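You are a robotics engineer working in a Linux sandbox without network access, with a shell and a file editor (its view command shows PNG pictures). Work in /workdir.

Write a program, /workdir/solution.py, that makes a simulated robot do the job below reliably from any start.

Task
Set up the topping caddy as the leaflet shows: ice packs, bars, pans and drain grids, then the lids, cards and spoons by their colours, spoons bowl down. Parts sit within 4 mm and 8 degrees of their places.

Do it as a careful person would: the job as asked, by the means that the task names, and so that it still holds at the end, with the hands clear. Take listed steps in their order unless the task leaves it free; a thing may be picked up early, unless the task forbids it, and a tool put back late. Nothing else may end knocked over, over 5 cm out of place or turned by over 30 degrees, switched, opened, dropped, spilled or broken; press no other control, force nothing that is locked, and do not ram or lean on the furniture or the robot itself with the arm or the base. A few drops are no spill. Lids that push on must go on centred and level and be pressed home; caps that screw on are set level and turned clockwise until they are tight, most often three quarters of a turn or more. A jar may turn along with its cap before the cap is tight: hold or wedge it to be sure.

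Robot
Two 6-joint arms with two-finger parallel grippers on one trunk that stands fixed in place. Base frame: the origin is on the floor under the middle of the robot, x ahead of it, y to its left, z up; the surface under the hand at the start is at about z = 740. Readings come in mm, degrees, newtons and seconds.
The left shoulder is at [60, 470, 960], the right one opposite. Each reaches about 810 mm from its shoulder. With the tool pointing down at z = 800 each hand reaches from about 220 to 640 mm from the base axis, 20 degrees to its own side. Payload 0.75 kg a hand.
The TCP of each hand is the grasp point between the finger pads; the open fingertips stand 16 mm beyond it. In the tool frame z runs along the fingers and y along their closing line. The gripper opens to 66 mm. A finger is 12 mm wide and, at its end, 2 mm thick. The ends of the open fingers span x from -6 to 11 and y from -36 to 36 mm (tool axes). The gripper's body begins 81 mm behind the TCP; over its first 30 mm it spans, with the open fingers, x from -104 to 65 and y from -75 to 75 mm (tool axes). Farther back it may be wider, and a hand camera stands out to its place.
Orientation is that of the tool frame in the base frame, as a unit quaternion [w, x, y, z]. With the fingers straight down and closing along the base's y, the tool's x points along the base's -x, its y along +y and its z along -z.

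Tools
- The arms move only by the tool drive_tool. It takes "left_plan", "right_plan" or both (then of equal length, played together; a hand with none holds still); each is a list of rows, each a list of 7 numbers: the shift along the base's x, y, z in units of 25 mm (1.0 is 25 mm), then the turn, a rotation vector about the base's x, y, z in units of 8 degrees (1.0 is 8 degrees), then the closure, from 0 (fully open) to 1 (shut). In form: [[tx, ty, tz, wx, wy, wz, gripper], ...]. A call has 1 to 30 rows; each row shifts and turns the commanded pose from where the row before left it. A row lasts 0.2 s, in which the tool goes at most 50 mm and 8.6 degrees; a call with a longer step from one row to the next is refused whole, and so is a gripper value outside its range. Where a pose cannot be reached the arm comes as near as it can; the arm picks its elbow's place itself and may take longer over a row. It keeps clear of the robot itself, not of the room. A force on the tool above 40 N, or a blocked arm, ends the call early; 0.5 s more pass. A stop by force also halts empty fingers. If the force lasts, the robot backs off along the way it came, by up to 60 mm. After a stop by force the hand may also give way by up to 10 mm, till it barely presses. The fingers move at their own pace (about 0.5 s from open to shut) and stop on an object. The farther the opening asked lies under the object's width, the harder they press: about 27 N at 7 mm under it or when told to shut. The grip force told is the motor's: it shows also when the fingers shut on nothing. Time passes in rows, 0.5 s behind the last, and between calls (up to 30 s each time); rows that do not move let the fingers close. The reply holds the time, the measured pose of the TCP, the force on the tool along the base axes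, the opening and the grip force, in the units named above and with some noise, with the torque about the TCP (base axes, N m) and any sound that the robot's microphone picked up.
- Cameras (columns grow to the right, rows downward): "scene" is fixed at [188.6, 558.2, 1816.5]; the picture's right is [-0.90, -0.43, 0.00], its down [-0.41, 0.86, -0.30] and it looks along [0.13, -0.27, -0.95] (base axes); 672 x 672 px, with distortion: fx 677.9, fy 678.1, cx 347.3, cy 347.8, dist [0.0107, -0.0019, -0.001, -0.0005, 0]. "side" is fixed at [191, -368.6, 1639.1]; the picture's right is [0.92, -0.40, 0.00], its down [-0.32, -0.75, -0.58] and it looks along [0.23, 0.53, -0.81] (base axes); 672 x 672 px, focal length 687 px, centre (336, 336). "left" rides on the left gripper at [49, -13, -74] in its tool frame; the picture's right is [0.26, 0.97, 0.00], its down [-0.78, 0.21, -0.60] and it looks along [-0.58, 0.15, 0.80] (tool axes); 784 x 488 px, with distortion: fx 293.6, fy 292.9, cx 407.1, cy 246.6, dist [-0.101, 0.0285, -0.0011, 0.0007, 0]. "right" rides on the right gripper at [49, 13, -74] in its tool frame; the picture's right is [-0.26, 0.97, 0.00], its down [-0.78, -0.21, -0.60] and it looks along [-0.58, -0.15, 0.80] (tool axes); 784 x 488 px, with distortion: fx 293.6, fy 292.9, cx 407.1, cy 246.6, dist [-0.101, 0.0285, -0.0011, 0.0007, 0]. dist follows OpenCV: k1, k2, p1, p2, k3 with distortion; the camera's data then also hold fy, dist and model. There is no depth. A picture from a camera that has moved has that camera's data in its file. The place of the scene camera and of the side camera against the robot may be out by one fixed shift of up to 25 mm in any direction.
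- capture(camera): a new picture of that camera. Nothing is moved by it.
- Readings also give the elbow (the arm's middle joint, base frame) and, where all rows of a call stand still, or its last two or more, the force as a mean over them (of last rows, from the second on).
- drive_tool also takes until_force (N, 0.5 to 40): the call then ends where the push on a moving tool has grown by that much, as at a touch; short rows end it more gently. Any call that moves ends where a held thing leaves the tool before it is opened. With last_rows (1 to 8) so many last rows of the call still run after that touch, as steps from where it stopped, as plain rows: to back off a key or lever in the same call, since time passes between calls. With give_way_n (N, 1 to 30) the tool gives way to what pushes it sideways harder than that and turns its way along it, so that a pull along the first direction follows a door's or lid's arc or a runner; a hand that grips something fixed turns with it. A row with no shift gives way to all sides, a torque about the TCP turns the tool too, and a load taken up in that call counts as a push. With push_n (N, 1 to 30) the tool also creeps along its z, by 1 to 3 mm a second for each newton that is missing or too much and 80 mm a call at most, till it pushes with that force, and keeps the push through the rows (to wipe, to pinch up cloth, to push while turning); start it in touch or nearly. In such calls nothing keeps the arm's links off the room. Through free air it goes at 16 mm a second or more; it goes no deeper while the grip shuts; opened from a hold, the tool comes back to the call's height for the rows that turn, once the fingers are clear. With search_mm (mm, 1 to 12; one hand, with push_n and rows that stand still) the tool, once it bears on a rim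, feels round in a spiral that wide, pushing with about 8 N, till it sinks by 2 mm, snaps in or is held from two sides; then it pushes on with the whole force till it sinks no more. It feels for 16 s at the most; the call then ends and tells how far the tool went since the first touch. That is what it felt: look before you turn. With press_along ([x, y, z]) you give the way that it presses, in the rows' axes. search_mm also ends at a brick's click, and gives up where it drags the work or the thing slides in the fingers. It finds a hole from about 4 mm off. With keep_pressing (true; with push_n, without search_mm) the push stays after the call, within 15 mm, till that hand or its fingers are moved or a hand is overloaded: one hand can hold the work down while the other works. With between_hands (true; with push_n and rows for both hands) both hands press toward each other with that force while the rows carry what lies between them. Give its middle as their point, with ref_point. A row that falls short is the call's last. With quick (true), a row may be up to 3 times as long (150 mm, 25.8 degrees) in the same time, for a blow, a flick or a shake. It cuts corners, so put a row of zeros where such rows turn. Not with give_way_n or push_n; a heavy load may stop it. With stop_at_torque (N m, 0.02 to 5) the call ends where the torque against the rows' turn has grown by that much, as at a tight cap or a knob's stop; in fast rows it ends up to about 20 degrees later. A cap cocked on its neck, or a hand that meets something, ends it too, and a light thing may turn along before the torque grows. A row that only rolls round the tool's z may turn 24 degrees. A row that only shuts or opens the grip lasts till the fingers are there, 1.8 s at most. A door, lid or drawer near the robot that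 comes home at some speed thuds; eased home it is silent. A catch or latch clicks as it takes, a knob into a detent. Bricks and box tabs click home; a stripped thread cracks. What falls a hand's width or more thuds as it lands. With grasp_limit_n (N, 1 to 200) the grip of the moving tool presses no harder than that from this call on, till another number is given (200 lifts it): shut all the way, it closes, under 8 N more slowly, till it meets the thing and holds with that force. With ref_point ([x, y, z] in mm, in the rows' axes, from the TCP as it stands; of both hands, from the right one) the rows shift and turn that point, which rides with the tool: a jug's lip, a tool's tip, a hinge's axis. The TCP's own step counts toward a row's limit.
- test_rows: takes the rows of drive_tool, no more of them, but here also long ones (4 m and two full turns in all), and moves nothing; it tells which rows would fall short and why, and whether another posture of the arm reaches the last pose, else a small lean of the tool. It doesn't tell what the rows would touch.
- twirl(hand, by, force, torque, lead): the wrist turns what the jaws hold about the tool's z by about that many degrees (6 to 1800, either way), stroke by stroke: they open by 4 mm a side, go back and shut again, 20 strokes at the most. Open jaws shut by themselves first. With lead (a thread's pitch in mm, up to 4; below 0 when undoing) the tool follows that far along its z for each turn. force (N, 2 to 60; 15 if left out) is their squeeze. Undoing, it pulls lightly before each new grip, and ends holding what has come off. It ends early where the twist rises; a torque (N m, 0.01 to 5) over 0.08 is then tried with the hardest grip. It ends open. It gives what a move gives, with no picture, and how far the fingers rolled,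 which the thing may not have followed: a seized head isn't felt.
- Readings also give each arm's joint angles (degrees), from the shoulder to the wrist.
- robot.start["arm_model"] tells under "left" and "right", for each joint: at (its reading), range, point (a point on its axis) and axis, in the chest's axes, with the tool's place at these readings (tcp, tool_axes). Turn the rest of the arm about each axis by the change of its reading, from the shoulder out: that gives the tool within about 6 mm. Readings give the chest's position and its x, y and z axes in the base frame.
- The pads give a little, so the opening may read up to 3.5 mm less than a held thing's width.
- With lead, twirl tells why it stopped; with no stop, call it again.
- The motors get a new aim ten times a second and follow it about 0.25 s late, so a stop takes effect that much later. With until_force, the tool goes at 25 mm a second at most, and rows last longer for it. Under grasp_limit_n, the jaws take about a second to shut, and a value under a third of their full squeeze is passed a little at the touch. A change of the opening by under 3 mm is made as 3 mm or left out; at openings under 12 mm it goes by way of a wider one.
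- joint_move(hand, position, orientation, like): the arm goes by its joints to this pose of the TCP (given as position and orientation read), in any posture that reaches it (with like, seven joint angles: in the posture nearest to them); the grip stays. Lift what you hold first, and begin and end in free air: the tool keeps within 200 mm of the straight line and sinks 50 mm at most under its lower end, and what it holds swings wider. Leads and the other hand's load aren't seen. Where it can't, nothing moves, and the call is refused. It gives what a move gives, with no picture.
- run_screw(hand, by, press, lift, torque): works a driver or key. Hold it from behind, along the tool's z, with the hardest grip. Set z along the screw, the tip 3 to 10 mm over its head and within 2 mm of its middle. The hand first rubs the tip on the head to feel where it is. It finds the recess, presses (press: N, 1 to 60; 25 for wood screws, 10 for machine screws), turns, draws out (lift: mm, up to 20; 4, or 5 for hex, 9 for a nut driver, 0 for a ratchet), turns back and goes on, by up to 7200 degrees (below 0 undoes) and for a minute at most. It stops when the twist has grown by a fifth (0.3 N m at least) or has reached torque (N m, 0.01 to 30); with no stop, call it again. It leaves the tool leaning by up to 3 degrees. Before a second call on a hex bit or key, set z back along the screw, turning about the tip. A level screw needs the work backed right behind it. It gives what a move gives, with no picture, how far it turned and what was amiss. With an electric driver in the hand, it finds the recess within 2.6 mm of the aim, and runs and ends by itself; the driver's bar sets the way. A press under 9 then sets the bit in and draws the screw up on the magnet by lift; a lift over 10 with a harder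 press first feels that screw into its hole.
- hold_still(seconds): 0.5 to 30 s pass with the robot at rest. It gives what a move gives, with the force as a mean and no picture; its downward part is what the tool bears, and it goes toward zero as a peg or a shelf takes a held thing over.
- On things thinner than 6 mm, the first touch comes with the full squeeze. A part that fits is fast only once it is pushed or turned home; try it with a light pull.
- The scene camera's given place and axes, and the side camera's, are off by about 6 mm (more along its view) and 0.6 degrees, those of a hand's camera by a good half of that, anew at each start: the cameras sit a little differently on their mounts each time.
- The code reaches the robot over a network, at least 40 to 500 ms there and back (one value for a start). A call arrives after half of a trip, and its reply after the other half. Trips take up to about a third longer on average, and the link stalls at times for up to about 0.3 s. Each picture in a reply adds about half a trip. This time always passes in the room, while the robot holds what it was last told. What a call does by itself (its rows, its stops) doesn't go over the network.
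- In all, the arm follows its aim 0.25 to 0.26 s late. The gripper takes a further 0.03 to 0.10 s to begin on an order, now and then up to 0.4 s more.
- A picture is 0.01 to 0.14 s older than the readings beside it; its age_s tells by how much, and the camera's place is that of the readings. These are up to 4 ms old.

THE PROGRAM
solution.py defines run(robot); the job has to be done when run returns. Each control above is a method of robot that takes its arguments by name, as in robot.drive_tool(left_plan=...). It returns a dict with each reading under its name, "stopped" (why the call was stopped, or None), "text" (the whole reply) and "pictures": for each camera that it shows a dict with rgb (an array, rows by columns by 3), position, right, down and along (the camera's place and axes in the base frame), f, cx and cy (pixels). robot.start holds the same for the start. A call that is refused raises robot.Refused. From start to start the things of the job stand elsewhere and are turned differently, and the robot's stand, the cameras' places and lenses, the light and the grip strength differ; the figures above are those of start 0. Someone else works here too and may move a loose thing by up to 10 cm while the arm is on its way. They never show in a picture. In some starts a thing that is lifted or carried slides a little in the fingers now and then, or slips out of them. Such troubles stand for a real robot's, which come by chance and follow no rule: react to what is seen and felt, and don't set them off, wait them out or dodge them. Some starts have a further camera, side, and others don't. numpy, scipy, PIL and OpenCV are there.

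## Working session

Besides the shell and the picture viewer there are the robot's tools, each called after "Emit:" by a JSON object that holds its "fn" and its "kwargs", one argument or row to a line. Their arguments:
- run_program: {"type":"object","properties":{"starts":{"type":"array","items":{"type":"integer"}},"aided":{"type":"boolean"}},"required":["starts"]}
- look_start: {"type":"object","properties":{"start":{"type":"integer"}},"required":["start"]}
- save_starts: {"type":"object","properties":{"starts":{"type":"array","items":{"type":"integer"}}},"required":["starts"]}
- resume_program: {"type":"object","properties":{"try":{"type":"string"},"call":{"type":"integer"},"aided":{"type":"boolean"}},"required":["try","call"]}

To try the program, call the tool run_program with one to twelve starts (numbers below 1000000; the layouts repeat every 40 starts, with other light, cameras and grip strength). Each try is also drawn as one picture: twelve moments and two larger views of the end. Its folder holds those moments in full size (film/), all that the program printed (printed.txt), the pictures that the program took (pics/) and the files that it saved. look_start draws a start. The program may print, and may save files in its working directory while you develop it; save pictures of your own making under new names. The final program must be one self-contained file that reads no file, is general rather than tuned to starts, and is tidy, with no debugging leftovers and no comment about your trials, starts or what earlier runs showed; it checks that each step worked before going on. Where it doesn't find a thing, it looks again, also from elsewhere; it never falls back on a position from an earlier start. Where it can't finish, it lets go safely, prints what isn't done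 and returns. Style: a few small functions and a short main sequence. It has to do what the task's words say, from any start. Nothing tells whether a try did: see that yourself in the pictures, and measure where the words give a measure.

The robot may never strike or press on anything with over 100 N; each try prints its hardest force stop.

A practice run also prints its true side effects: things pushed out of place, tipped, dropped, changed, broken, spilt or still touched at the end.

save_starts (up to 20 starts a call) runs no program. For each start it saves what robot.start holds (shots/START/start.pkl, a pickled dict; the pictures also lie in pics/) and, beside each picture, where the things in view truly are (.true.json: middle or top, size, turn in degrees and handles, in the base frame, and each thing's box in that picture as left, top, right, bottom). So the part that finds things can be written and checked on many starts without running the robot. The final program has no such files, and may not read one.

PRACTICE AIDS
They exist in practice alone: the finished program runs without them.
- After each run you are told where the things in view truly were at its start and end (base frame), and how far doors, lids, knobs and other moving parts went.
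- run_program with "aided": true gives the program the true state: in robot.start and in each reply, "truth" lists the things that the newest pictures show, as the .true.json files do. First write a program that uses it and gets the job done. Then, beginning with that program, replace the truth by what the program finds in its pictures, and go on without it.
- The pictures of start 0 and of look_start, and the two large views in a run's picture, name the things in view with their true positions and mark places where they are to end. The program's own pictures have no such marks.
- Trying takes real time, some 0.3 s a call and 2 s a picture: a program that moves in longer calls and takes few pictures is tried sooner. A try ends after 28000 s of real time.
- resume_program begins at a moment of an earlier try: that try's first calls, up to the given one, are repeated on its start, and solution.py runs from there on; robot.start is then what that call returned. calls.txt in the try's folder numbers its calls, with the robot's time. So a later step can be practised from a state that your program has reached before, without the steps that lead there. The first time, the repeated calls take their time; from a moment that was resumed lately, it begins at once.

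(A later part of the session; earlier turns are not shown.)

```bash
cd /workdir; wc -l src/*; cat src/d_arm.py
```

```text
    72 src/a_geometry.py
   215 src/b_shapes.py
   402 src/c_vision.py
   306 src/d_arm.py
   165 src/e_table.py
   306 src/f_plan.py
   391 src/g_find.py
   338 src/h_hands.py
   155 src/i_job.py
  2350 total


# ---------------------------------------------------------------- the arms

UPPER_ARM, FOREARM, HAND, SHOULDER_BEND = 305.94, 300.0, 200.0, 11.31
LOWEST, HIGHEST = np.array([-100, -60, 22, -150, 14, -172]), np.array([100, 69, 150, 150, 122, 172])
FULL_GAP, SHUT = 66.0, 0.8
DOWN = turned(y=180)


class Trouble(Exception):
    """A step did not go as it should."""


class DeadEnd(Exception):
    """The job cannot be finished."""


def reading_pose(reply, side):
    w, *axis = reply[side + "_orientation"]
    angle = np.degrees(2 * np.arctan2(np.linalg.norm(axis), w))
    return pose(reply[side + "_position"], angle * unit(np.array(axis)))


def strain(joints):
    """How awkward postures are: endless beyond the joints' limits."""
    spare = np.minimum(joints - LOWEST, HIGHEST - joints)
    cost = 3 * np.exp(-spare / (5, 2, 5, 20, 8, 6)).sum(-1) + (joints[..., 5] / 200) ** 2
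    return np.where((spare > 0).all(-1), cost, np.inf)


def backed(tool, distance):
    return tool @ pose((0, 0, -distance))


def step_between(start, end):
    """The shift and the turn from one pose to another, in base axes."""
    return np.r_[end[:3, 3] - start[:3, 3], to_twist(end @ invert(start))[3:]]


def stepped(start, step):
    return pose(start[:3, 3] + step[:3], rotation(step[3:]) @ start[:3, :3])


def limited(step, shift, turn):
    return step / max(1, np.linalg.norm(step[:3]) / shift, np.linalg.norm(step[3:]) / turn)


@dataclass(eq=False)
class Load(Thing):
    """A thing in the fingers, placed in tool axes."""
    thing: Thing = None
    taken: np.ndarray = None    # how it was taken, or where it has slid to
    width: float = 0.0
    catches: int = 0            # how often it has caught on the way into its slot


class Arm:
    """One arm with its gripper and camera. Joints are as read; poses are the true ones."""

    def __init__(self, robot, side):
        self.robot, self.side = robot, side
        model, chest = robot.start["arm_model"][side], np.round(robot.start["chest position"])
        self.shoulder = chest + model["point"][1]
        self.error = np.zeros(6)        # true joint angles less the readings
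        self.flange = pose()            # where the fingers truly sit on the wrist
        self.lens = robot.start["pictures"][side]
        self.nominal_mount = invert(pose(chest + model["tcp"], squared_up(model["tool_axes"]))) @ camera_pose(self.lens)
        self.mount = self.nominal_mount
        self.push = np.zeros(6)         # which way each joint was last driven
        self.opening = FULL_GAP
        self.load = None
        self.read(robot.start)
        self.aim = self.command(self.joints)    # where the robot's command is believed to stand

    def read(self, reply):
        self.joints = self.inverse(reading_pose(reply, self.side))
        self.gap, self.force = reply[self.side + "_finger_gap"], np.array(reply[self.side + "_contact_force"])

    def forward(self, joints):
        heading = rotation((0, 0, joints[0]))
        upper = heading @ rotation((0, joints[1] + SHOULDER_BEND, 0))
        fore = heading @ rotation((0, joints[1] + joints[2], 0))
        tool = fore @ rotation((0, 0, joints[3])) @ rotation((0, joints[4], 0)) @ rotation((0, 0, joints[5]))
        return pose(self.shoulder + UPPER_ARM * upper[:, 2] + FOREARM * fore[:, 2] + HAND * tool[:, 2], tool)

    def inverse(self, places):
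        x, y, z = np.moveaxis(places[..., :3, 3] - HAND * places[..., :3, 2] - self.shoulder, -1, 0)
        span = np.sqrt(x * x + y * y + z * z)
        heading, slope = np.arctan2(y, x), np.arctan2(np.hypot(x, y), z)
        upper, fore = (np.arccos(np.clip((a * a + span * span - b * b) / (2 * a * span), -1, 1))
                       for a, b in ((UPPER_ARM, FOREARM), (FOREARM, UPPER_ARM)))
        side = np.stack([-np.sin(heading), np.cos(heading), 0 * heading], -1)
        along = np.sin(slope + fore)[..., None] * np.cross(side, UP) + np.cos(slope + fore)[..., None] * UP
        rest = np.stack([np.cross(side, along), side, along], -2) @ places[..., :3, :3]
        angles = [heading, slope - upper, upper + fore, np.arctan2(rest[..., 1, 2], rest[..., 0, 2]),
                  np.arccos(np.clip(rest[..., 2, 2], -1, 1)), np.arctan2(rest[..., 2, 1], -rest[..., 2, 0])]
        return np.degrees(np.stack(angles, -1)) + (0, -SHOULDER_BEND, SHOULDER_BEND, 0, 0, 0)

    def tool(self, joints=None):
        return self.forward((self.joints if joints is None else joints) + self.error) @ self.flange

    def joints_for(self, tools):
        return self.inverse(tools @ invert(self.flange)) - self.error

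    def nearest_joints(self, tool):
        """Joints for a pose; one that is too far away is drawn in toward the shoulder."""
        inward = unit((self.shoulder - tool[:3, 3]) * (1, 1, 0))
        joints = self.joints_for(np.array([pose(inward * step) @ tool for step in np.arange(0, 120, 0.5)]))
        within = (joints[:, 2] > LOWEST[2] - 1) & (joints[:, 1] < HIGHEST[1] + 0.5)
        return np.clip(joints[np.argmax(within)], LOWEST - 1, HIGHEST + 1)

    def bearing(self, point):
        return np.degrees(np.arctan2(point[1] - self.shoulder[1], point[0] - self.shoulder[0]))

    def over(self, heading, radius, height, lean=0.0):
        """A pose that points down, placed by its bearing and distance from the shoulder."""
        return pose((*self.shoulder[:2], TABLE + height), (0, 0, heading)) @ pose((radius, 0, 0), (0, 180 - lean, 0))

    def view(self, data):
        fingers = [carry(invert(self.mount), finger)
                   for piece in FINGER_PIECES for finger in both_fingers(piece, self.gap)]
        return View(data, self.tool() @ self.mount, fingers, self.joints)

    def sees(self, tool, points):
        """Which of some points are in the camera's picture beyond the fingertips, with the tool at a pose."""
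        x, y, z = carry(invert(tool @ self.mount), points).T
        return (abs(x) < 1.2 * z) & (y > -0.8 * z) & (y < 0.1 * z)

    def look(self):
        data = self.robot.capture(camera=self.side)["pictures"][self.side]
        self.joints = self.inverse(camera_pose(data) @ invert(self.nominal_mount))
        return self.view(data)

    def command(self, joints):
        """The pose to ask for, so that weight and friction leave the joints at some angles."""
        upper, fore = np.sin(np.radians([joints[1] + SHOULDER_BEND, joints[1] + joints[2]]))
        weight = np.array([0, -0.9 * upper - 0.5 * fore, -0.55 * fore, 0, 0, 0])
        friction = np.array([0.12, 0.5 + 0.47 * upper, 0.37, 0.12, 0.12, 0.12])
        return self.forward(joints + weight + self.push * friction)

    def learn(self):
        """Corrects where the command is believed to stand, by where the arm has come to rest."""
        step = step_between(self.aim, self.command(self.joints))
        step[3:] *= np.linalg.norm(step[3:]) > 0.7
        self.aim = stepped(self.aim, limited(step / 2, 5, 1))

    def row_to(self, aim, opening):
        step = limited(step_between(self.aim, aim), 49, 8.4)
        self.aim, self.opening = stepped(self.aim, step), opening
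        return [*map(float, step / (25, 25, 25, 8, 8, 8)), float(1 - opening / FULL_GAP)]

    def drive(self, aims, openings):
        """Sends the command through some poses, one row each."""
        steps = list(zip(aims, openings))
        for first in range(0, len(steps), 30):
            rows = [self.row_to(*step) for step in steps[first:first + 30]]
            reply = self.robot.drive_tool(**{self.side + "_plan": rows})
            self.read(reply)
            asked = self.aim
            if reply["stopped"] or "out of reach" in reply["text"]:
                self.push *= not reply["stopped"]
                self.aim = self.command(self.joints)
            if self.load and (self.gap < SHUT or "left the tool" in reply["text"]):
                raise Trouble(f"the {self.lose()} slipped out of the {self.side} hand")
            if reply["stopped"] or np.linalg.norm((self.aim - asked)[:3, 3]) > 12:
                raise Trouble(f"the {self.side} arm did not get through: {reply['stopped'] or 'out of reach'}")

    def lose(self):
        """Gives up the load for lost below the hand."""
        thing, middle = self.load.thing, carry(self.tool() @ self.load.place, self.load.shape.bounds.mean(0))
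        thing.near, self.load = np.r_[middle[:2], TRAY_FLOOR], None
        return thing

    def grip(self, opening):
        self.drive([self.aim] * 3, [opening] * 3)

    def paced(self, path, speed):
        """Joint angles along a path, some mm apart and closer at both ends."""
        path = np.vstack([self.joints, path])
        tools = [self.forward(joints) for joints in path]
        steps = np.array([offset(a, b) for a, b in zip(tools, tools[1:])]).reshape(-1, 2, 3)
        run = np.r_[0, np.cumsum((np.linalg.norm(steps, axis=2) / (speed, 7.5)).max(1) + 1e-6)]
        pace = np.r_[0.3, 0.7, np.ones(int(run[-1])), 0.7, 0.3]
        return np.stack([np.interp(np.cumsum(pace) / pace.sum() * run[-1], run, column) for column in path.T], 1)

    def play(self, rows, first=None, then=None):
        """Moves through joint angles, one row each, with the fingers set first or afterwards."""
        aims, last = [self.aim] * (2 if first else 0), self.joints
        for joints in rows:
            moved = abs(joints - last) > 0.1
            self.push, last = np.where(moved, np.sign(joints - last), self.push), np.where(moved, joints, last)
            aims.append(self.command(joints))
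        self.drive(aims + aims[-1:] * 3, [first or self.opening] * (len(aims) + 1) + [then or first or self.opening] * 2)

    def follow(self, path, speed=35, **fingers):
        """Moves along joint angles through free air. Held up near their end, it backs off."""
        rows = self.paced(path, speed)
        self.play(rows, **fingers)
        if np.linalg.norm(offset(self.tool(), self.tool(path[-1]))[:3]) > 18:
            self.play(rows[:-6:-1])
            self.aim = self.command(self.joints)
            raise Trouble(f"the {self.side} arm is held up")
        self.learn()

    def line_to(self, tool, start=None):
        """Joints along the straight way to a pose."""
        start = self.tool() if start is None else start
        way = offset(start, tool)
        shares = np.linspace(0, 1, 2 + int(np.linalg.norm(way[:3]) / 8))[1:]
        return np.array([self.nearest_joints(start @ from_twist(share * way)) for share in shares])

    def slide(self, tool, speed=18, **fingers):
        self.follow(self.line_to(tool), speed, **fingers)

    def creep(self, tool, speed=7):
        """Moves slowly and straight, where the hand may touch something."""
        self.play(self.paced(self.line_to(tool), speed))

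    def miss(self, tool, point):
        """The way from a point that rides on the tool to where a pose puts it."""
        return carry(tool, point) - carry(self.tool(), point)

    def go_on(self, tool, step, point, gain=0.4, wiggle=0.0):
        """Steps on from about a pose, making up for part of the miss at a point.

        The wrist may wiggle the fingers in circles of some mm on the way: it has the least friction.
        """
        before, onward = self.command(self.joints), self.nearest_joints(pose(step) @ tool) - self.joints
        self.push = np.where(abs(onward) > 0.35, np.sign(onward), self.push)
        wrist = backed(stepped(self.aim, step_between(before, self.command(self.joints))), HAND)
        step, aims = step + gain * self.miss(tool, point), []
        for share in np.linspace(0, 1, 29 if wiggle else 2 + int(np.linalg.norm(step) / 5))[1:]:
            sway = np.degrees(wiggle / HAND) * np.sin(np.pi * share ** 1.4) ** 0.6 * np.exp(22j * share)
            sunk = pose(step * share ** (0.55 if wiggle else 1))
            aims.append(backed(sunk @ wrist @ turned(sway.real, sway.imag), -HAND))
        self.drive(aims + aims[-1:] * 2, [self.opening] * (len(aims) + 2))

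    def push_on(self, tool, step, point, slack, wiggle=0.0):
        """Steps on, and again while only friction holds it back; gives how far short it stays."""
        self.go_on(tool, step, point, wiggle=wiggle)
        tool, way = pose(step) @ tool, unit(step)
        for firm in (6, 5):
            if self.miss(tool, point) @ way > slack and self.force @ -way < firm:
                self.go_on(tool, 0.01 * way, point, 0.7)
        return self.miss(tool, point) @ way

    def settle(self, tool, point, way, **fingers):
        """Runs up to a pose. Each joint comes in as it will go on, so its friction stays the same."""
        goal = self.nearest_joints(tool)
        onward = goal - self.nearest_joints(pose(-12 * way) @ tool)
        onward = np.copysign(np.maximum(abs(onward), (0.5, 0.9, 0.9, 0, 0, 0)), onward)
        run_up = (backed(self.tool(goal - onward), HAND) - backed(self.tool(goal), HAND))[:3, 3]
        far, near, nearer = (pose(share * run_up) @ tool for share in (1.4, 0.7, 0.3))
        rows = self.paced(self.line_to(far), 18)
        self.play(np.vstack([rows, np.linspace(rows[-1], self.nearest_joints(near), 4)]), **fingers)
        self.go_on(near, -0.4 * run_up, point, 0.85)
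        self.go_on(nearer, -0.3 * run_up, point, 0.5)


# ---------------------------------------------------------------- calibration

LIKELY_ERRORS = np.array([1.5, 0.6, 0.6, 4, 2, 4, 0.8, 0.8, 0.8, 0.3, 0.3, 0.3])


def find_mount(arm):
    """Finds where the hand's camera sits from how it sees the fingers."""
    view = View(arm.look().data, arm.nominal_mount)
    found = fit(Thing(fingers_shape(arm.gap)), [view], pose(), (3, 3, 3, 0.4, 0.4, 0.4), frame=view.place)
    if found.support > 0.55:
        arm.mount = invert(found.place) @ arm.nominal_mount
    return found.support > 0.55


class Sighting:
    """Where a camera saw a thing that stands level at a known height."""

    def __init__(self, arm, view, thing, height, found):
        self.arm, self.joints, self.thing, self.height = arm, view.joints, thing, height
        self.in_tool = arm.mount @ invert(view.place) @ found.place
        spread = 3 * np.linalg.inv(found.certainty + 1e-3 * np.eye(6)) + np.diag([0.2, 0.2, 0.3, 0.05, 0.05, 0.04]) ** 2
        self.weight = np.linalg.cholesky(np.linalg.inv(spread)).T

    def misfit(self):
        return self.weight @ offset(self.arm.tool(self.joints) @ self.in_tool, self.thing.place)


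def solve_errors(arms, sightings):
    """Sets the arms' joint errors and the things' places so that the sightings agree; tells whether they do."""
    heights = {sighting.thing: sighting.height for sighting in sightings}

    def misfit(values):
        for arm, own in zip(arms, values[:24].reshape(2, 12) * LIKELY_ERRORS):
            arm.error, arm.flange = own[:6], from_twist(own[6:])
        for (thing, height), (x, y, yaw) in zip(heights.items(), values[24:].reshape(-1, 3)):
            thing.place = pose((x, y, height), (0, 0, yaw))
        return np.concatenate([values[:24], *(sighting.misfit() for sighting in sightings)])

    values = np.concatenate([*(np.r_[arm.error, to_twist(arm.flange)] / LIKELY_ERRORS for arm in arms),
                             *([*thing.place[:2, 3], yaw_of(thing.place)] for thing in heights)])
    for caution in (0, 0.2, 0.4, 0.4):
        now = misfit(values)
        gains = np.stack([misfit(values + 0.01 * step) - now for step in np.eye(len(values))], 1) / 0.01
        trust = 1 / np.sqrt(1 + (caution * now) ** 2)
        values -= np.linalg.lstsq(gains * trust[:, None], now * trust, rcond=None)[0]
    return abs(misfit(values)).max() < 7
```

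```bash
cd /workdir; cat src/h_hands.py
```

```text
# ---------------------------------------------------------------- handling things

ASIDE = np.array([(0, 0), (0, 0), (0, 1.8), (0, -1.8), (1.3, 0), (-1.3, 0), (0, 3.2), (0, -3.2)])
MOST_DRAWS = 5
STRAIGHT_REACH = 618    # from the shoulder: how far out the fingers still point about straight down
CORNER_PATH = (0, 3.5, 9, 14), (-1.8, -0.5, 2.3, 0)    # depths, and how far a leading corner is then to its side


def fit_load(arm, views, others):
    """How the load sits in the fingers: about as before, unless the views clearly say otherwise."""
    def fit_about(guess, spread):
        return fit(load, [view.seen_from(arm.mount) for view in views], guess, spread, others, PAD)

    load, others = arm.load, [replace(other, place=invert(arm.tool()) @ other.place) for other in others]
    near = fit_about(load.taken, (1.2, 0.4, 0.7, 0.8, 2.5, 0.8))
    fits = [fit_about(load.place, (4, 0.6, 4, 1.5, 12, 1.5))]
    if max(near.support, fits[0].support) < (0.8 if load.colour else SEEN):
        turns = range(-30, 31, 15) if others else range(-60, 61, 15)
        fits += [fit_about(PAD @ turned(y=turn) @ invert(PAD) @ load.place, (8, 1.5, 6, 3, 8, 3)) for turn in turns]
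    far = max(fits, key=lambda found: found.evidence)
    has_slid = far.support > SEEN and far.evidence > near.evidence + 6 + (0.02 if load.colour else 0.05) * near.count
    return far if has_slid else near, has_slid


def sight_load(table, arm, view, step=None, others=()):
    """Corrects how the load sits in the fingers; tells whether it may be there.

    In doubt the hand takes a step, if it may, and so sees the load against another background.
    """
    found, has_slid = fit_load(arm, [view], others)
    if step is not None and found.count > 25 and (found.support < SURE or has_slid and not arm.load.colour):
        tool = pose(step) @ arm.tool()
        room = clearance(table.relief(15), tool, hand_points(arm.gap, arm.load))
        other = look_from(table, arm, arm.nearest_joints(raised(tool, np.clip(22 - room, 0, 50))))
        found, has_slid = fit_load(arm, [other] if arm.load.colour else [view, other], others)
    is_seen = found.support > (0.6 if arm.load.colour else 0.5)
    if is_seen and found.count > 25:
        arm.load.place, arm.load.taken = found.place, found.place if has_slid else arm.load.taken
    return is_seen or found.count <= 25


def stand_off(table, tool):
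    """A pose behind a grasp where the open hand is clear and can look."""
    relief, points = table.relief(), hand_points(FULL_GAP)
    for distance in (55, 75, 95, 120):
        if clearance(relief, backed(tool, distance), points) > 10:
            break
    return backed(tool, distance)


def close_on(table, thing, place, offer):
    """Brings the fingers round a thing, and shuts them."""
    arm, tool, pads = offer.arm, place @ offer.tool, PAD[:3, 3]
    arm.settle(backed(tool, 12), pads, tool[:3, 2], first=offer.grasp.opening)
    short = arm.push_on(backed(tool, 12), 12 * tool[:3, 2], pads, 1.2)
    if short > 3.5 or np.linalg.norm(arm.miss(tool, pads)) > 6:
        arm.slide(backed(tool, 40))
        raise Trouble(f"the fingers met something at the {thing}")
    taken = invert(offer.grasp.held @ from_twist(offset(tool, arm.tool()) * (1, 0, 1, 0, 1, 0)))
    arm.grip(0)
    if arm.gap < SHUT or abs(arm.gap + 0.7 - offer.grasp.width) > 2.5 + offer.grasp.width / 30:
        release(table, arm, offer.grasp.width)
        raise Trouble(f"the fingers did not get a good hold of the {thing}")
    arm.load = Load(thing.shape, thing.colour, taken, thing=thing, taken=taken, width=offer.grasp.width)


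def release(table, arm, width):
    """Stops pressing, opens the fingers and backs away."""
    tool = arm.tool()
    arm.play([arm.joints] * 2, then=min(width + 11, FULL_GAP))
    arm.creep(backed(tool, 20), 8)
    arm.slide(stand_off(table, tool), then=FULL_GAP)


def let_go(table, arm):
    load, arm.load = arm.load, None
    load.thing.place = arm.tool() @ load.place
    release(table, arm, 30 if load.shape is SPOON else load.width)    # a spoon would follow a finger


def take(table, thing, offer):
    """Looks at a thing from two sides and grips it, unless it lies otherwise than was planned for."""
    arm, before = offer.arm, thing.place
    behind = arm.nearest_joints(stand_off(table, thing.place @ offer.tool))
    aside = best_viewpoint(table, arm, thing, [arm.tool(behind) @ arm.mount])
    views = [look_from(table, arm, joints) for joints in (aside, behind)]
    measure(table, arm, thing, views)
    found = fit(thing, views[1:], thing.place, (0.6, 0.6, 0.3, 0.3, 0.3, 0.5), table.placed(thing), middle_of(thing))
    if found.support < 0.4:
        raise Trouble(f"the {thing} is not seen from close by")
    if abs(offset(before, found.place)).max() > 5:
        return
    if np.linalg.norm(offset(arm.tool(behind), arm.tool())) > 12:
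        travel(table, arm, behind)
    close_on(table, thing, found.place, offer)
    thing.place = None


def lift(table, arm):
    thing, tool = arm.load.thing, arm.tool()
    arm.creep(raised(tool, 30), 12)
    if not sight_load(table, arm, arm.look(), 30 * UP):
        arm.creep(tool)
        let_go(table, arm)
        raise Trouble(f"the {thing} did not come along")


def tool_over(arm, goal, height):
    """The tool's pose with its load some way up from a goal."""
    return pose(goal.way * height) @ goal.place @ invert(arm.load.place)


def height_over(arm, goal):
    """By how much the load's highest corner is still short of a goal."""
    points = corners(arm.load.shape.bounds)
    return ((carry(arm.tool() @ arm.load.place, points) - carry(goal.place, points)) @ goal.way).max()


def hover(table, arm, goal):
    """Carries the load to above its goal and looks at it."""
    before, above = arm.load.place, arm.nearest_joints(tool_over(arm, goal, goal.depth + HOVER))
    view, along = look_from(table, arm, above), table.caddy.place[:3, 0]
    aside = 75 * along * np.sign(along @ (arm.shoulder - arm.tool()[:3, 3]))    # off the lid of its own colour
    sight_load(table, arm, view, 30 * UP + aside * bool(arm.load.colour))
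    if abs(offset(before, arm.load.place)).max() > 8:
        raise Trouble(f"the {arm.load} has slid in the fingers")
    if np.linalg.norm(offset(arm.tool(), arm.tool(above))[:3]) > 45:
        travel(table, arm, above)
    return view


def lower(table, arm, goal, wiggle=0.0):
    """Lowers the load to its goal, wiggling it past the rim; tells whether it got there.

    A corner that leads is drawn to the end of the slot, so that the other one comes clear.
    """
    foot, home = carry(arm.load.place, arm.load.shape.bounds.mean(0)), tool_over(arm, goal, 0)
    heights = [goal.depth + 2, goal.depth - 3.5, *np.arange(goal.depth - 9, 4, -12), -goal.press]
    spots = [goal.way * height + goal.lead * np.interp(goal.depth - height, *CORNER_PATH) for height in heights]
    arm.settle(pose(spots[0]) @ home, foot, -goal.way)
    for (before, spot), height in zip(itertools.pairwise(spots), heights[1:]):
        slack = 4.5 - min(height, 0)
        short = arm.push_on(pose(before) @ home, spot - before, foot, slack, wiggle * (before is spots[0]))
        if short > slack + (height < 0) * goal.depth / 8:    # far enough in, it drops the rest of the way
            return False
    if arm.load.colour:    # a grey load does not stand out enough in there
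        sight_load(table, arm, arm.look(), others=table.placed())
    return height_over(arm, goal) < max(goal.depth / 3, 3.5)


def put_down(table, offer):
    hover(table, offer.arm, offer.goal)
    lower(table, offer.arm, offer.goal)
    let_go(table, offer.arm)


def seat(table, slot, offer):
    """Puts the load into its slot; where it has caught before, a little to one side."""
    arm = offer.arm
    if not sight_caddy(table, arm, hover(table, arm, offer.goal)) or arm.load.catches == 3:
        make_sure_of_caddy(table, arm)
        hover(table, arm, offer.goal)
    goal = min(slot.goals(table), key=lambda goal: np.linalg.norm(offset(goal.place, offer.goal.place)))
    aside = table.caddy.place[:3, :2] @ ASIDE[arm.load.catches]
    wiggle = 2.5 if slot.shape in (BAR, LID, CARD) or slot.thing.setbacks else 0
    if not lower(table, arm, replace(goal, place=pose(aside) @ goal.place), wiggle):
        arm.load.catches += 1
        arm.creep(raised(arm.tool(), goal.depth + 20), 10)
        raise Trouble(f"the {slot.thing} did not go in")
    let_go(table, arm)
    slot.thing.place, slot.checked = slot.place(table) if slot.shape in (CARD, SPOON) else goal.place, False


def straighten(table, slot, offer):
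    """Sets a spoon upright without taking it out of its sheath."""
    sight_caddy(table, offer.arm, offer.arm.look())
    lower(table, offer.arm, replace(slot.goals(table)[0], depth=10))
    let_go(table, offer.arm)
    slot.thing.place, slot.checked = slot.place(table), False


def hand_over(table, offer):
    """Passes the load to the other hand in the air."""
    giver, taking, load = offer.arm, offer.taker, offer.arm.load
    taker, tool = taking.arm, offer.goal.place @ invert(load.place)
    waiting = pose(apart(taker, giver)) @ backed(offer.goal.place @ taking.tool, 70)
    way, hand = route(table, taker, taker.nearest_joints(waiting)), hand_points(FULL_GAP)
    if min(cdist(carry(taker.tool(joints), hand), carry(giver.tool(), hand)).min() for joints in way) < 70:
        park(table, giver)
    taker.follow(way, first=FULL_GAP)
    travel(table, giver, giver.nearest_joints(pose(apart(giver, taker)) @ tool))
    giver.slide(tool)
    sight_load(table, giver, giver.look())
    place = giver.tool() @ load.place
    taker.slide(backed(place @ taking.tool, 45))
    found = fit(load, [taker.look()], place, (2, 2, 2, 1.5, 1.5, 1.5), frame=place @ taking.tool @ PAD)
    close_on(table, load.thing, found.place if found.support > 0.4 else place, taking)
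    giver.load = None
    giver.grip(min(load.width + 18, FULL_GAP))
    giver.slide(backed(tool, 70))
    sight_load(table, taker, taker.look(), apart(taker, giver) / 3)


def set_down(table, arm):
    """Leaves the load on a free spot, however it is turned: if it can, amid a tray, as it may fall over."""
    places, tool = RANDOM.permutation(resting_places(table, arm.load.thing))[:3000], arm.tool()
    points = carry(tool @ arm.load.place, corners(arm.load.shape.bounds))
    tools = np.array([pose(place[:3, 3] - (*points.mean(0)[:2], points[:, 2].min())) @ tool for place in places])
    middles = [thing.place[:2, 3] for thing in table.of_kind(TRAY) or [table.caddy]]
    costs = tool_costs(table.relief(), arm, tools, FULL_GAP, 20) + cdist(places[:, :2, 3], middles).min(1) / 30
    if np.isinf(costs.min()):
        raise Trouble(f"there is nowhere to leave the {arm.load}")
    put_down(table, Offer(0, arm, goal=Goal(tools[costs.argmin()] @ arm.load.place)))


def ways_to_nudge(table, arms, thing):
    """Arms, tool poses and steps that draw a thing into the open and within reach, with their costs."""
    crowd, relief, middle = table.relief(12, thing), table.relief(0, thing), middle_of(thing)[:3, 3]
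    points, front = carry(thing.place, outline_points(corners(thing.shape.bounds), 10)), table.extent[0, 0]
    above = middle + np.arange(60, -30, -1)[:, None] * UP
    local = carry(invert(thing.place), above)
    spot = above[np.argmax(hidden(local, local[0], thing.shape.blocks, 0))]
    for arm, yaw in itertools.product(arms, range(0, 360, 30)):
        step = 25 * rotation((0, 0, yaw))[0]
        tools = pose(spot) @ turned(z=arm.bearing(spot)) @ ATTITUDES @ pose((-PAD[0, 3], 0, -TIP))
        costs = sum(tool_costs(relief, arm, pose(shift + 4 * UP) @ tools, 0, 20) for shift in (0, step))
        costs += 16 * (1 + tools[:, 2, 2])
        crowding = (heights_at(crowd, points + step) + np.maximum(front - (points + step)[:, 0], 0)).mean()
        too_far = max(np.linalg.norm(middle + step - nearest_arm(arms, middle).shoulder) - 660, 0)
        yield costs.min() + 3 * crowding + too_far, arm, tools[costs.argmin()], step


def nudge(table, arms, thing):
    """Draws along a thing that the fingers cannot get round, with their tips on it."""
    cost, arm, tool, step = min(ways_to_nudge(table, arms, thing), key=lambda way: way[0])
    if np.isinf(cost):
        give_up_place(thing)
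        raise Trouble(f"no hand gets at the {thing}, if it lies as it seems")
    clear_way(table, arms, arm)
    travel(table, arm, arm.nearest_joints(raised(tool, 30)), then=1)
    arm.settle(raised(tool, 6), PAD[:3, 3], -UP)
    arm.push_on(raised(tool, 6), -12 * UP, PAD[:3, 3], 2)
    arm.go_on(arm.tool(), step - UP, PAD[:3, 3], 0)
    arm.slide(raised(arm.tool(), 50), then=FULL_GAP)
    thing.place = pose(step) @ thing.place
    measure(table, arm, thing, [arm.look()])


def free_step(table, base, wish, overhang):
    """Of the steps that the caddy or a tray can make without meeting anything, the nearest to a wished one."""
    relief, front = table.relief(4, base, *table.contents(base)), table.extent[0, 0] - overhang
    rim = carry(base.place, ring(*np.ptp(base.shape.bounds, axis=0)[:2] / 2, 0)[:, :3] + base.shape.bounds.mean(0))
    steps = [length * rotation((0, 0, yaw))[0] for length in (15, 28, 42) for yaw in range(0, 360, 10)]
    steps = [step for step in steps if heights_at(relief, rim + step).max() < TABLE + 1 and (rim + step)[:, 0].min() > front]
    if not steps:
        raise Trouble(f"the {base} is hemmed in")
    return min(steps, key=lambda step: np.linalg.norm(step - wish))


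def drag(table, base, offer, step):
    """Slides the caddy or a tray that the fingers have shut on, and lets go."""
    offer.arm.load = None
    offer.arm.go_on(offer.arm.tool(), step, PAD[:3, 3])
    table.move(base, pose(step) @ base.place)
    release(table, offer.arm, offer.grasp.width)


def draw_tray_near(table, arms, tray):
    arm = nearest_arm(arms, tray.place[:3, 3])
    clear_way(table, arms, arm)
    sight_tray(table, arm, tray)
    step, offer = free_step(table, tray, (-42, 0, 0), 50), cheapest(ways_to_take(table, [arm], tray))
    if np.isinf(offer.cost):
        raise Trouble("no hand gets at the tray")
    travel(table, arm, arm.nearest_joints(stand_off(table, tray.place @ offer.tool)))
    close_on(table, tray, tray.place, offer)
    drag(table, tray, offer, step)
    sight_tray(table, arm, tray)


def bring_cards_near(table, arms):
    """Draws the cards' tray nearer if the fingers reach them only aslant.

    Held so, a card would jam in its holder and jolt the others out of theirs.
    """
    def is_far(thing):
        return min(np.linalg.norm((thing.place[:3, 3] - arm.shoulder)[:2]) for arm in arms) > STRAIGHT_REACH

    for tray in table.of_kind(TRAY) * 3:
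        try:
            if any(thing.shape is CARD and is_far(thing) for thing in table.contents(tray)):
                return draw_tray_near(table, arms, tray)
        except Trouble as trouble:
            print(trouble)


def slide_caddy(table, arms, wish):
    """Slides the caddy by a sheath, as near as it can to a wished step. One that is in line turns it least."""
    def price(offer):
        tool = caddy.place @ offer.tool
        lever = np.linalg.norm(np.cross(tool[:3, 3] - caddy.place[:3, 3], unit(step))[2])
        return offer.cost + lever / 40 + strain(offer.arm.joints_for(pose(step) @ tool))

    table.draws.append(np.zeros(3))
    caddy, step = table.caddy, free_step(table, table.caddy, wish, 30)
    offer = min(ways_to_take(table, arms, caddy), key=price, default=None)
    if offer is None:
        raise Trouble("no hand gets at the caddy")
    arm = offer.arm
    clear_way(table, arms, arm)
    if not sight_caddy(table, arm, look_from(table, arm, arm.nearest_joints(stand_off(table, caddy.place @ offer.tool)))):
        return make_sure_of_caddy(table, arm)
    close_on(table, caddy, caddy.place, offer)
    before, table.draws[-1] = middle_of(caddy), step
    drag(table, caddy, offer, step)
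    table.move(caddy, seek_caddy(table, arm))
    table.draws[-1] = (middle_of(caddy) - before)[:3, 3]


def draw_caddy_near(table, arms, slot):
    """Slides the caddy a little way toward the arm that has to reach a slot on its far side."""
    if len(table.draws) > MOST_DRAWS:
        raise Trouble(f"no hand gets at the place of the {slot.thing}")
    far = slot.place(table)[:3, 3]
    slide_caddy(table, arms, nearest_arm(arms, far).shoulder - far)


def push_caddy_back(table, arms):
    """Brings the caddy back to near where it stood."""
    for _ in range(4):
        moved = sum(table.draws, np.zeros(3))
        if np.linalg.norm(moved) > 45:
            try:
                slide_caddy(table, arms, -moved)
            except Trouble as trouble:
                print(trouble)
```

```bash
cd /workdir; sed -n 1,40p runs/038_start2075/log.txt | cut -c1-200; echo ...; sed -n 225,262p runs/038_start2075/log.txt | cut -c1-260; echo ...; sed -n 332,368p runs/038_start2075/log.txt | cut -c1-260; echo; sed -n 420,450p runs/038_start2075/log.txt | cut -c1-260
```

```text
   1    3 c1  L follow [335.7 518.6 980. ] d 187 miss [ 1.3 -1.6 -1. ] [ 0.1  0.4 -0.1] q [ 10 -12 119   0  73   0] gap 65.9 F [3 0 1]
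   2    3 c2  fit#0 fingers pic [2] sup 0.86 n 304 [-2.2 -2.7  6.3 -0.1 -0.2  0.2]
   4    9 c3  R follow [ 335.7 -518.6  980. ] d 481 miss [-0.4 -0.1 -2.2] [-0.2  0.2  0.1] q [-10 -13 120   0  73   0] gap 65.9 F [4 0 2]
   5    9 c4  fit#1 fingers pic [4] sup 0.54 n 304 [-3.5 -2.   3.1  0.2 -0.5  0. ]
   5    9 c4  survey 
   6   14 c5    L follow [440.5 180.4 971.2] d 352 miss [-0.9 -0.4 -3.2] [0.4 0.1 0.1] q [-38  18  84   1  69  -2] gap 65.9 F [-3  3  0]
   8   14 c6    spot_caddy 
  11   14 c6     -> 0.90
  13   20 c7    L follow [507.6 195.6 901.5] d 95 miss [-0.1  0.6  1.2] [ 0.2 -0.   0.2] q [-37  39  62  15  82  49] gap 65.9 F [-6  5 -1]
  14   20 c8    spot_caddy 
  15   20 c8     -> 0.89
  17   26 c9    L follow [546.1 250.4 879.1] d 69 miss [-0.9  0.5 -2.1] [ 0.5 -0.2  0. ] q [-19  42  61 -15  81 135] gap 65.9 F [-6  2 -1]
  18   26 c10    spot_caddy 
  19   26 c10     -> 0.86
  22   36 c12    L follow [504.2 254.8 886.2] d 43 miss [1.  0.7 0.7] [-0.   0.1 -0.1] q [-19  22  97 -26  47 -32] gap 65.9 F [ 5 -2  0]
  23   36 c13    spot_caddy 
  25   36 c13     -> 0.90
  27   42 c14    L follow [498.5 227.7 900.3] d 32 miss [-1.  -0.   0.4] [-0.3  0.1 -0.2] q [ -29   20   96   -1   45 -118] gap 65.9 F [ 1 -1 -3]
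  28   42 c15    spot_caddy 
  31   42 c15     -> 0.87
  33   48 c16    L follow [335.7 518.6 980. ] d 342 miss [1.8 1.3 1. ] [-0.1  0.2 -0. ] q [ 10 -12 119  -1  75   3] gap 65.9 F [3 1 0]
  35   54 c17    R follow [414.2  67.9 931.1] d 594 miss [ 0.5 -1.  -3.8] [-0.7  0.  -0.3] q [57 37 69 -2 35  3] gap 65.9 F [-3 -5  0]
  36   54 c18    spot_caddy 
  40   54 c18     -> 0.76
  42   59 c19    R follow [491.9  48.3 906.2] d 80 miss [ 1.  -0.1 -0.8] [-0.1 -0.3  0.1] q [ 45  49  55  28  42 -64] gap 65.9 F [1 0 1]
  43   59 c20    spot_caddy 
  46   59 c20     -> 0.83
  48   65 c21    R follow [381.6 139.4 910.1] d 147 miss [-2.5  1.6 -0.8] [-0.1  0.3  0.1] q [ 70  54  43 -32  50  69] gap 65.9 F [-3 -8  0]
  49   65 c22    spot_caddy 
  51   65 c22     -> 0.78
  54   72 c23    R follow [498.6  54.8 913. ] d 148 miss [ 0.1 -1.6  0.2] [-0.4  0.1 -0.1] q [41 51 56 57 45 54] gap 65.9 F [-1 -1  2]
  55   72 c24    spot_caddy 
  59   72 c24     -> 0.82
  61   79 c25    R follow [ 335.7 -518.6  980. ] d 593 miss [0.9 2.  2.5] [-0.  -0.1  0.1] q [ -9 -12 120  -3  71   2] gap 65.9 F [ 4 -1  0]
  63   84 c26    L follow [440.5 180.4 971.2] d 351 miss [-0.1 -0.8 -2.2] [0.4 0.3 0.1] q [-38  18  83   0  69  -2] gap 65.9 F [-4  3 -1]
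  64   84 c27    spot_caddy 
  68   84 c27     -> 0.89
  70   90 c28    L follow [507.5 195.7 901.5] d 95 miss [-1.1  1.1  1. ] [ 0.4 -0.2  0.1] q [-37  39  63  15  82  48] gap 65.9 F [-3  2 -1]
  71   90 c29    spot_caddy 
  74   90 c29     -> 0.88
...
 301  360 c119    L follow [452.9 101.3 896.6] d 93 miss [-2.3  0.7  2.8] [0.1 0.1 0. ] q [-52  34  75  27  66 -78] gap 65.5 F [ 0 -2  3]
 302  360 c120    fit#283 blue ice pack pic [118, 120] sup 0.20 n 292 [4.6 1.8 0.6 1.2 0.6 1.4]
 302  360 c120    fit#284 blue ice pack pic [118, 120] sup 0.97 n 271 [  3.7   7.4 -15.   26.5  -1.   -0.4]
 302  360 c120    fit#285 blue ice pack pic [118, 120] sup 0.34 n 298 [ 4.   6.  -0.5  1.5  1.3  0.9]
 302  360 c120    fit#286 blue ice pack pic [120] sup 0.97 n 136 [ 0.   0.3 -0.  -0.1  0.1  0.1]
 302  360 c120  plan 
 302  360 c120   -> ('PLAN', 'seat', 'left', np.float64(0.8), array([526.4, 265.1, 752. ,   0. ,   0. ,  92.3]), 'hold', array([ -0. ,   3.4,  23. , 127.3, 127.3,   0. ]))
 302  360 c120  take 
 305  367 c121    L follow [480.9 184.4 863.9] d 95 miss [ 2.3  1.5 -3.9] [ 0.3 -0.1  0.2] q [-15  34 101 -79  59  81] gap 65.5 F [ 1 -1  2]
 308  373 c123    L follow [480.6 113.  888.5] d 78 miss [ 1.1 -2.8  2.9] [-0.1 -0.2 -0.4] q [-40  47  49   0  86 -56] gap 65.5 F [ 1 -2  1]
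 308  373 c124    fit#287 blue ice pack pic [122, 124] sup 0.94 n 290 [-0.1  0.3  0.1 -0.1  0.6  0.2]
 308  373 c124    fit#288 blue ice pack pic [122, 124] sup 0.94 n 290 [-0.1  0.3  0.1 -0.1  0.7  0.2]
 309  373 c124    fit#289 blue ice pack pic [122, 124] sup 0.94 n 290 [-0.1  0.3  0.1 -0.1  0.6  0.2]
 309  373 c124    fit#290 blue ice pack pic [124] sup 0.99 n 153 [ 0.   0.2  0.  -0.1  0.  -0. ]
 309  373 c124    close_on 
 310  378 c125      L settle [477.3 111.6 855.4] d 36 miss [ 0.7 -0.9 -0.1] [ 0.1 -0.1 -0.2] q [-40  47  55   0  79 -57] gap 60.5 F [0 0 1]
 310  379 c126      L go_on 6 miss [-1.4 -0.   0.2] [ 0.2  0.1 -0.2] q [-40.3  47.1  56.4  -0.4  78.4 -56.4] F [ 1 -1  3]
 311  380 c127      L go_on 4 miss [-0.3  1.2 -0.2] [ 0.2  0.1 -0.2] q [-40.   47.4  56.7  -0.4  77.8 -56.1] F [-1  0  2]
 312  382 c128      L go_on 12 miss [-0.5  1.2  1.4] [ 0.1  0.1 -0.1] q [-40.   47.9  57.8  -0.5  76.1 -56.2] F [ 1 -1  2]
 312  384 c129      L go_on 0 miss [-1.   1.8 -1.5] [ 0.3  0.2 -0.1] q [-40.   48.2  57.9  -0.5  76.  -56.2] F [-2  1  0]
 313  385 c130      L grip 0 gap 49.3 force 33.1 moved [-0.1 -0.1  0.   0.1  0.1 -0. ]
 314  388 c131  L creep [478.7 115.9 862.1] d 30 miss [ 0.6 -0.  -1.3] [ 0.2  0.1 -0. ] q [-40  47  55  -1  81 -56] gap 49.3 F [ 0 -1 -3]
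 315  388 c132  fit#291 blue ice pack pic [132] sup 0.87 n 135 [ 0.8  0.1  0.4  0.3 -1.1 -0. ]
 315  388 c132  fit#292 blue ice pack pic [132] sup 0.91 n 135 [ 0.7  0.1  1.   0.6 -1.4  0. ]
 315  388 c132  plan 
 315  388 c132   -> ('PLAN', 'seat', 'left', np.float64(0.9), array([526.4, 265.1, 752. ,   0. ,   0. ,  92.3]), 'hold', array([  -0.1,    2.8,   21.7, -126.8, -126.8,   -1.6]))
 315  388 c132  seat 
 317  391 c133    L follow [523.6 264.8 853.7] d 156 miss [ 0.2  2.1 -1.2] [ 0.1 -0.  -0.1] q [-23  38  74  -1  71 -23] gap 49.3 F [ 6 -3 -2]
 318  391 c134    fit#293 blue ice pack pic [134] sup 0.95 n 135 [ 0.9  0.2  0.2  0.5  0.9 -0.3]
 318  391 c134    fit#294 blue ice pack pic [134] sup 0.97 n 136 [-0.1  0.2  0.2  0.8  1.9 -0.2]
 318  391 c134    fit#295 caddy pic [134] sup 0.74 n 163 [-0.9 -0.1 -1.5  0.2  0.3  0. ]
 318  391 c134    lower 
 319  395 c135      L settle [521.8 262.1 841.7] d 12 miss [-0.8  0.5  0.1] [ 0.3  0.2 -0.3] q [-24  37  76   0  67 -25] gap 49.3 F [ 1 -2  0]
 320  396 c136      L go_on 6 miss [ 0.1 -1.  -0.5] [ 0.2  0.2 -0.3] q [-24.3  38.   76.2   0.3  66.5 -24.5] F [ 1 -1  1]
 320  398 c137      L go_on 4 miss [-0.3 -0.6 -0.5] [ 0.3  0.2 -0.3] q [-24.1  38.3  76.6   0.4  65.9 -24.4] F [1 0 0]
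 321  399 c138      L go_on 5 miss [-0.5 -0.5  0. ] [ 0.3  0.2 -0.3] q [-24.1  38.7  77.    0.4  65.2 -24.4] F [ 0 -1  1]
 322  401 c139      L go_on 5 miss [ 0.1  0.  -1.2] [ 0.3  0.3 -0.4] q [-24.   39.4  77.    0.4  64.5 -24.3] F [-1  0  0]
 322  403 c140      L go_on 12 miss [ 0.1  0.2 -0.6] [ 0.3  0.3 -0.4] q [-24.   40.5  77.5   0.4  63.  -24.3] F [-1  0  0]
...
 380  500 c178  plan 
 384  500 c178   -> ('PLAN', 'put down', 'right', np.float64(12.6), array([419.9, -28.9, 753. ,   0. ,  -0. , 180. ]), 'hold', array([ -0. ,  37.2,  22.8, 110.4, 110.4, -29.6]))
 384  500 c178  take 
 387  508 c179    R follow [ 611.8 -133.3  821. ] d 71 miss [ 1.  -3.  -0.2] [-0.4  0.1  0.1] q [ 22  59  51  42  54 -53] gap 65.9 F [1 0 1]
 389  513 c181    R follow [555.9 -75.7 815.5] d 83 miss [-0.4  0.6 -1. ] [-0.1  0.1 -0. ] q [ 46  54  58 -30  49  59] gap 65.9 F [1 1 2]
 390  513 c182    fit#315 blue ice pack pic [180, 182] sup 1.00 n 248 [ 0.1 -0.2  0.2 -0.2 -0.5  0. ]
 390  513 c182    fit#316 blue ice pack pic [180, 182] sup 1.00 n 248 [ 0.1 -0.2  0.2 -0.2 -0.6  0. ]
 390  513 c182    fit#317 blue ice pack pic [180, 182] sup 1.00 n 248 [ 0.1 -0.2  0.2 -0.2 -0.5  0. ]
 390  513 c182    fit#318 blue ice pack pic [182] sup 1.00 n 111 [-0.  -0.  -0.   0.  -0.1  0. ]
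 390  513 c182    close_on 
 391  517 c183      R settle [572.9 -75.3 785.6] d 34 miss [1.1 1.5 1.6] [-0.2  0.4 -0.2] q [ 44  60  51 -28  49  57] gap 60.8 F [-5 -4  2]
 392  519 c184      R go_on 5 miss [-2.1  1.  -1.2] [-0.2  0.4 -0.2] q [ 44.4  60.8  50.8 -28.7  48.3  57.5] F [-2 -1  1]
 392  520 c185      R go_on 4 miss [-2.  -2.  -3.7] [-0.6  0.5 -0.3] q [ 44.1  61.5  50.6 -28.9  48.2  57.4] F [-6 -5  2]
 393  522 c186      R go_on 12 miss [2.5 3.3 4.4] [-0.  -0.3  0.5] q [ 43.7  64.1  46.  -28.2  48.6  55.6] F [-7 -6  3]
 394  524 c187      R follow [563.5 -76.1 802.6] d 38 miss [0.6 1.5 1.2] [-0.2  0.1  0.1] q [ 45  56  55 -29  48  58] gap 60.8 F [ 6  6 -3]
 394  524 c187  PRINT the fingers met something at the blue ice pack
 394  524 c187  plan 
 398  524 c187   -> ('PLAN', 'put down', 'right', np.float64(13.7), array([419.9, -28.9, 753. ,   0. ,  -0. , 180. ]), 'hold', array([ -0. ,  24.3,  23.1, 113.4, 113.4, -25.1]))
 398  524 c187  take 
 400  532 c188    R follow [ 612.  -133.2  821.2] d 78 miss [ 2.4 -2.1  0.8] [-0.3 -0.1 -0. ] q [ 22  60  50  42  55 -53] gap 65.9 F [1 0 2]
 403  536 c190    R follow [573.4 -81.8 817.7] d 68 miss [-1.3  2.5  2.7] [-0.3 -0.  -0.1] q [ 42  55  53 -18  49  50] gap 65.9 F [1 1 2]
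 403  536 c191    fit#319 blue ice pack pic [189, 191] sup 1.00 n 265 [-0.1 -0.4 -0.1  0.2  0.2  0. ]
 404  536 c191    fit#320 blue ice pack pic [189, 191] sup 1.00 n 265 [-0.1 -0.4 -0.1  0.2  0.2  0. ]
 404  536 c191    fit#321 blue ice pack pic [189, 191] sup 1.00 n 265 [-0.1 -0.4 -0.1  0.2  0.2  0. ]
 404  536 c191    fit#322 blue ice pack pic [191] sup 1.00 n 126 [-0.   0.  -0.1  0.3 -0.1 -0.1]
 404  536 c191    close_on 
 405  541 c192      R settle [587.4 -76.7 786.7] d 37 miss [-1.5 -0.2 -0.1] [-0.   0.1 -0.2] q [ 41  62  46 -17  50  49] gap 60.8 F [-6 -5  1]
 405  542 c193      R go_on 5 miss [-0.1 -0.4 -1.2] [ 0.1 -0.1 -0. ] q [ 40.7  63.   44.8 -16.5  49.8  48.1] F [-7 -6  1]
 406  544 c194      R go_on 4 miss [-0.2  0.4 -0.2] [ 0.1 -0.1 -0. ] q [ 40.6  63.9  43.5 -16.3  50.1  47.9] F [-7 -6  2]
 406  546 c195      R go_on 12 miss [1.5 3.1 7.3] [ 0.4 -0.6  0.1] q [ 40.6  66.3  39.6 -16.2  51.   47.4] F [-9 -6  7]
 407  548 c196      R follow [580.5 -80.2 804.4] d 35 miss [-0.  -0.4 -2. ] [ 0.2 -0.1 -0.1] q [ 41  58  50 -17  49  49] gap 60.8 F [ 4  2 -3]
 407  548 c196  PRINT the fingers met something at the blue ice pack
 407  548 c196  plan 
 412  548 c196   -> ('PLAN', 'put down', 'right', np.float64(14.2), array([479.9,  11.1, 753. ,   0. ,  -0. , 180. ]), 'hold', array([ -0. ,  11.9,  21.6, 100.8, 100.8, -41.8]))
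 413  548 c196  take 
 416  555 c197    R follow [ 612.4 -133.7  820.7] d 65 miss [-0.3 -0.3 -0.3] [-0.3 -0.  -0.1] q [ 22  59  52  43  54 -33] gap 65.9 F [1 1 2]
 419  560 c199    R follow [570.5 -75.6 805.6] d 73 miss [-1.2  1.1 -2. ] [-0.4  0.2 -0.1] q [ 47  54  66 -56  38  83] gap 65.9 F [-1 -1  1]

 453  616 c224      fit#345 blue ice pack pic [224] sup 0.87 n 128 [-0.   0.1  0.5  0.1  0.  -0.3]
 453  616 c224     -> ('LOWER', 'blue ice pack', np.True_, np.float64(0.5), 'true', None)
 453  616 c224    let_go 
 455  619 c225      R release [416.3 -66.  780.7] d 0 miss [-0.6  1.1  0.5] [-0.  -0.2 -0. ] q [ 41  42  89  39  35 -79] gap 61.2 F [-3 -4  2]
 456  621 c226      R creep [416.4 -76.2 798. ] d 20 miss [1.2 1.7 1. ] [-0.1 -0.3  0.3] q [ 40  40  90  38  37 -79] gap 61.2 F [ 4  4 -3]
 456  624 c227      R follow [416.7 -93.9 828.1] d 35 miss [-0.1 -0.5  0.4] [0.2 0.  0.2] q [ 38  34  94  37  40 -79] gap 65.9 F [ 4  3 -3]
 457  624 c227  plan 
 457  624 c227   -> ('PLAN', 'seat', 'left', np.float64(3.4), array([530. , 165.3, 752.6,  -0.3,   0. , -87.6]), 'hold', array([   0. ,  -16.5,   22.4, -122. , -122. ,  -10.7]))
 459  629 c228  R follow [ 335.7 -518.6  980. ] d 458 miss [-0.8  1.1  0.4] [-0.  -0.2 -0. ] q [ -9 -13 121  -3  71   2] gap 65.9 F [3 0 0]
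 459  629 c228  take 
 463  636 c229    L follow [355.8 -32.  813.6] d 575 miss [-1.3  1.7 -0.5] [0.3 0.3 0.1] q [ -75   52   71   62   63 -133] gap 65.9 F [-1  5  3]
 465  642 c231    L follow [419.4  -1.9 830. ] d 72 miss [ 2.6 -0.9  1. ] [-0.1  0.1 -0.1] q [ -50   53   50   -8   71 -136] gap 65.9 F [ 0 -2  1]
 466  642 c232    fit#346 blue ice pack pic [230, 232] sup 1.00 n 292 [-2.4 -1.   0.2 -0.2 -0.5 -0.2]
 466  642 c232    fit#347 blue ice pack pic [230, 232] sup 1.00 n 292 [-2.4 -1.   0.2 -0.2 -0.5 -0.2]
 467  642 c232    fit#348 blue ice pack pic [230, 232] sup 1.00 n 292 [-2.4 -1.   0.2 -0.2 -0.5 -0.2]
 467  642 c232    fit#349 blue ice pack pic [232] sup 0.96 n 160 [-0.   0.1 -0.1  0.   0.   0.1]
 467  642 c232    close_on 
 468  646 c233      L settle [424.   -5.1 794.8] d 36 miss [-0.1  1.3 -0.2] [ 0.   0.1 -0.3] q [ -50   57   49   -8   68 -136] gap 60.8 F [-3  3  1]
 468  647 c234      L go_on 5 miss [ 0.  -1.1 -0.7] [-0.1  0.2 -0.3] q [ -50.    57.8   48.    -8.3   68.3 -135.8] F [-5  6  1]
 468  648 c235      L go_on 3 miss [-1.5 -0.7 -1.4] [ 0.1  0.2 -0.3] q [ -50.3   58.    48.3   -8.2   67.9 -136.1] F [-2  1  1]
 469  650 c236      L go_on 12 miss [-0.7  0.   0.7] [ 0.3  0.4 -0.3] q [ -50.3   59.6   47.    -8.2   67.8 -136.1] F [-4  5  1]
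 470  652 c237      L grip 0 gap 49.3 force 33.1 moved [ 0.3 -0.4  0.4 -0.   0.2  0. ]
 471  654 c238  L creep [421.9 -10.9 806.5] d 30 miss [-0.3 -0.2 -1.5] [-0.1  0.1 -0.1] q [ -50   57   46   -8   71 -136] gap 49.3 F [ 4 -3 -3]
 472  654 c239  fit#350 blue ice pack pic [239] sup 0.98 n 113 [ 0.7 -0.1  0.4  0.5 -0.1  0.1]
 472  654 c239  fit#351 blue ice pack pic [239] sup 0.99 n 114 [ 0.7 -0.1  0.8  1.  -0.3  0.2]
 472  654 c239  plan 
 472  654 c239   -> ('PLAN', 'seat', 'left', np.float64(1.1), array([530. , 165.3, 752.6,  -0.3,   0. , -87.6]), 'hold', array([   0. ,  -17.3,   23.4, -122.3, -122.4,  -11. ]))
 472  654 c239  seat 
 477  665 c241    L follow [513.  164.9 856. ] d 204 miss [-0.3  0.5 -0. ] [-0.2  0.2 -0.2] q [-35  39  71   5  63 142] gap 49.3 F [ 7 -4 -2]
 478  665 c242    fit#352 blue ice pack pic [242] sup 0.97 n 114 [ 0.4  0.   0.2  0.4  1.7 -0.1]
 478  665 c242    fit#353 blue ice pack pic [242] sup 0.98 n 114 [-0.3  0.2 -0.   0.5  1.7 -0. ]
```

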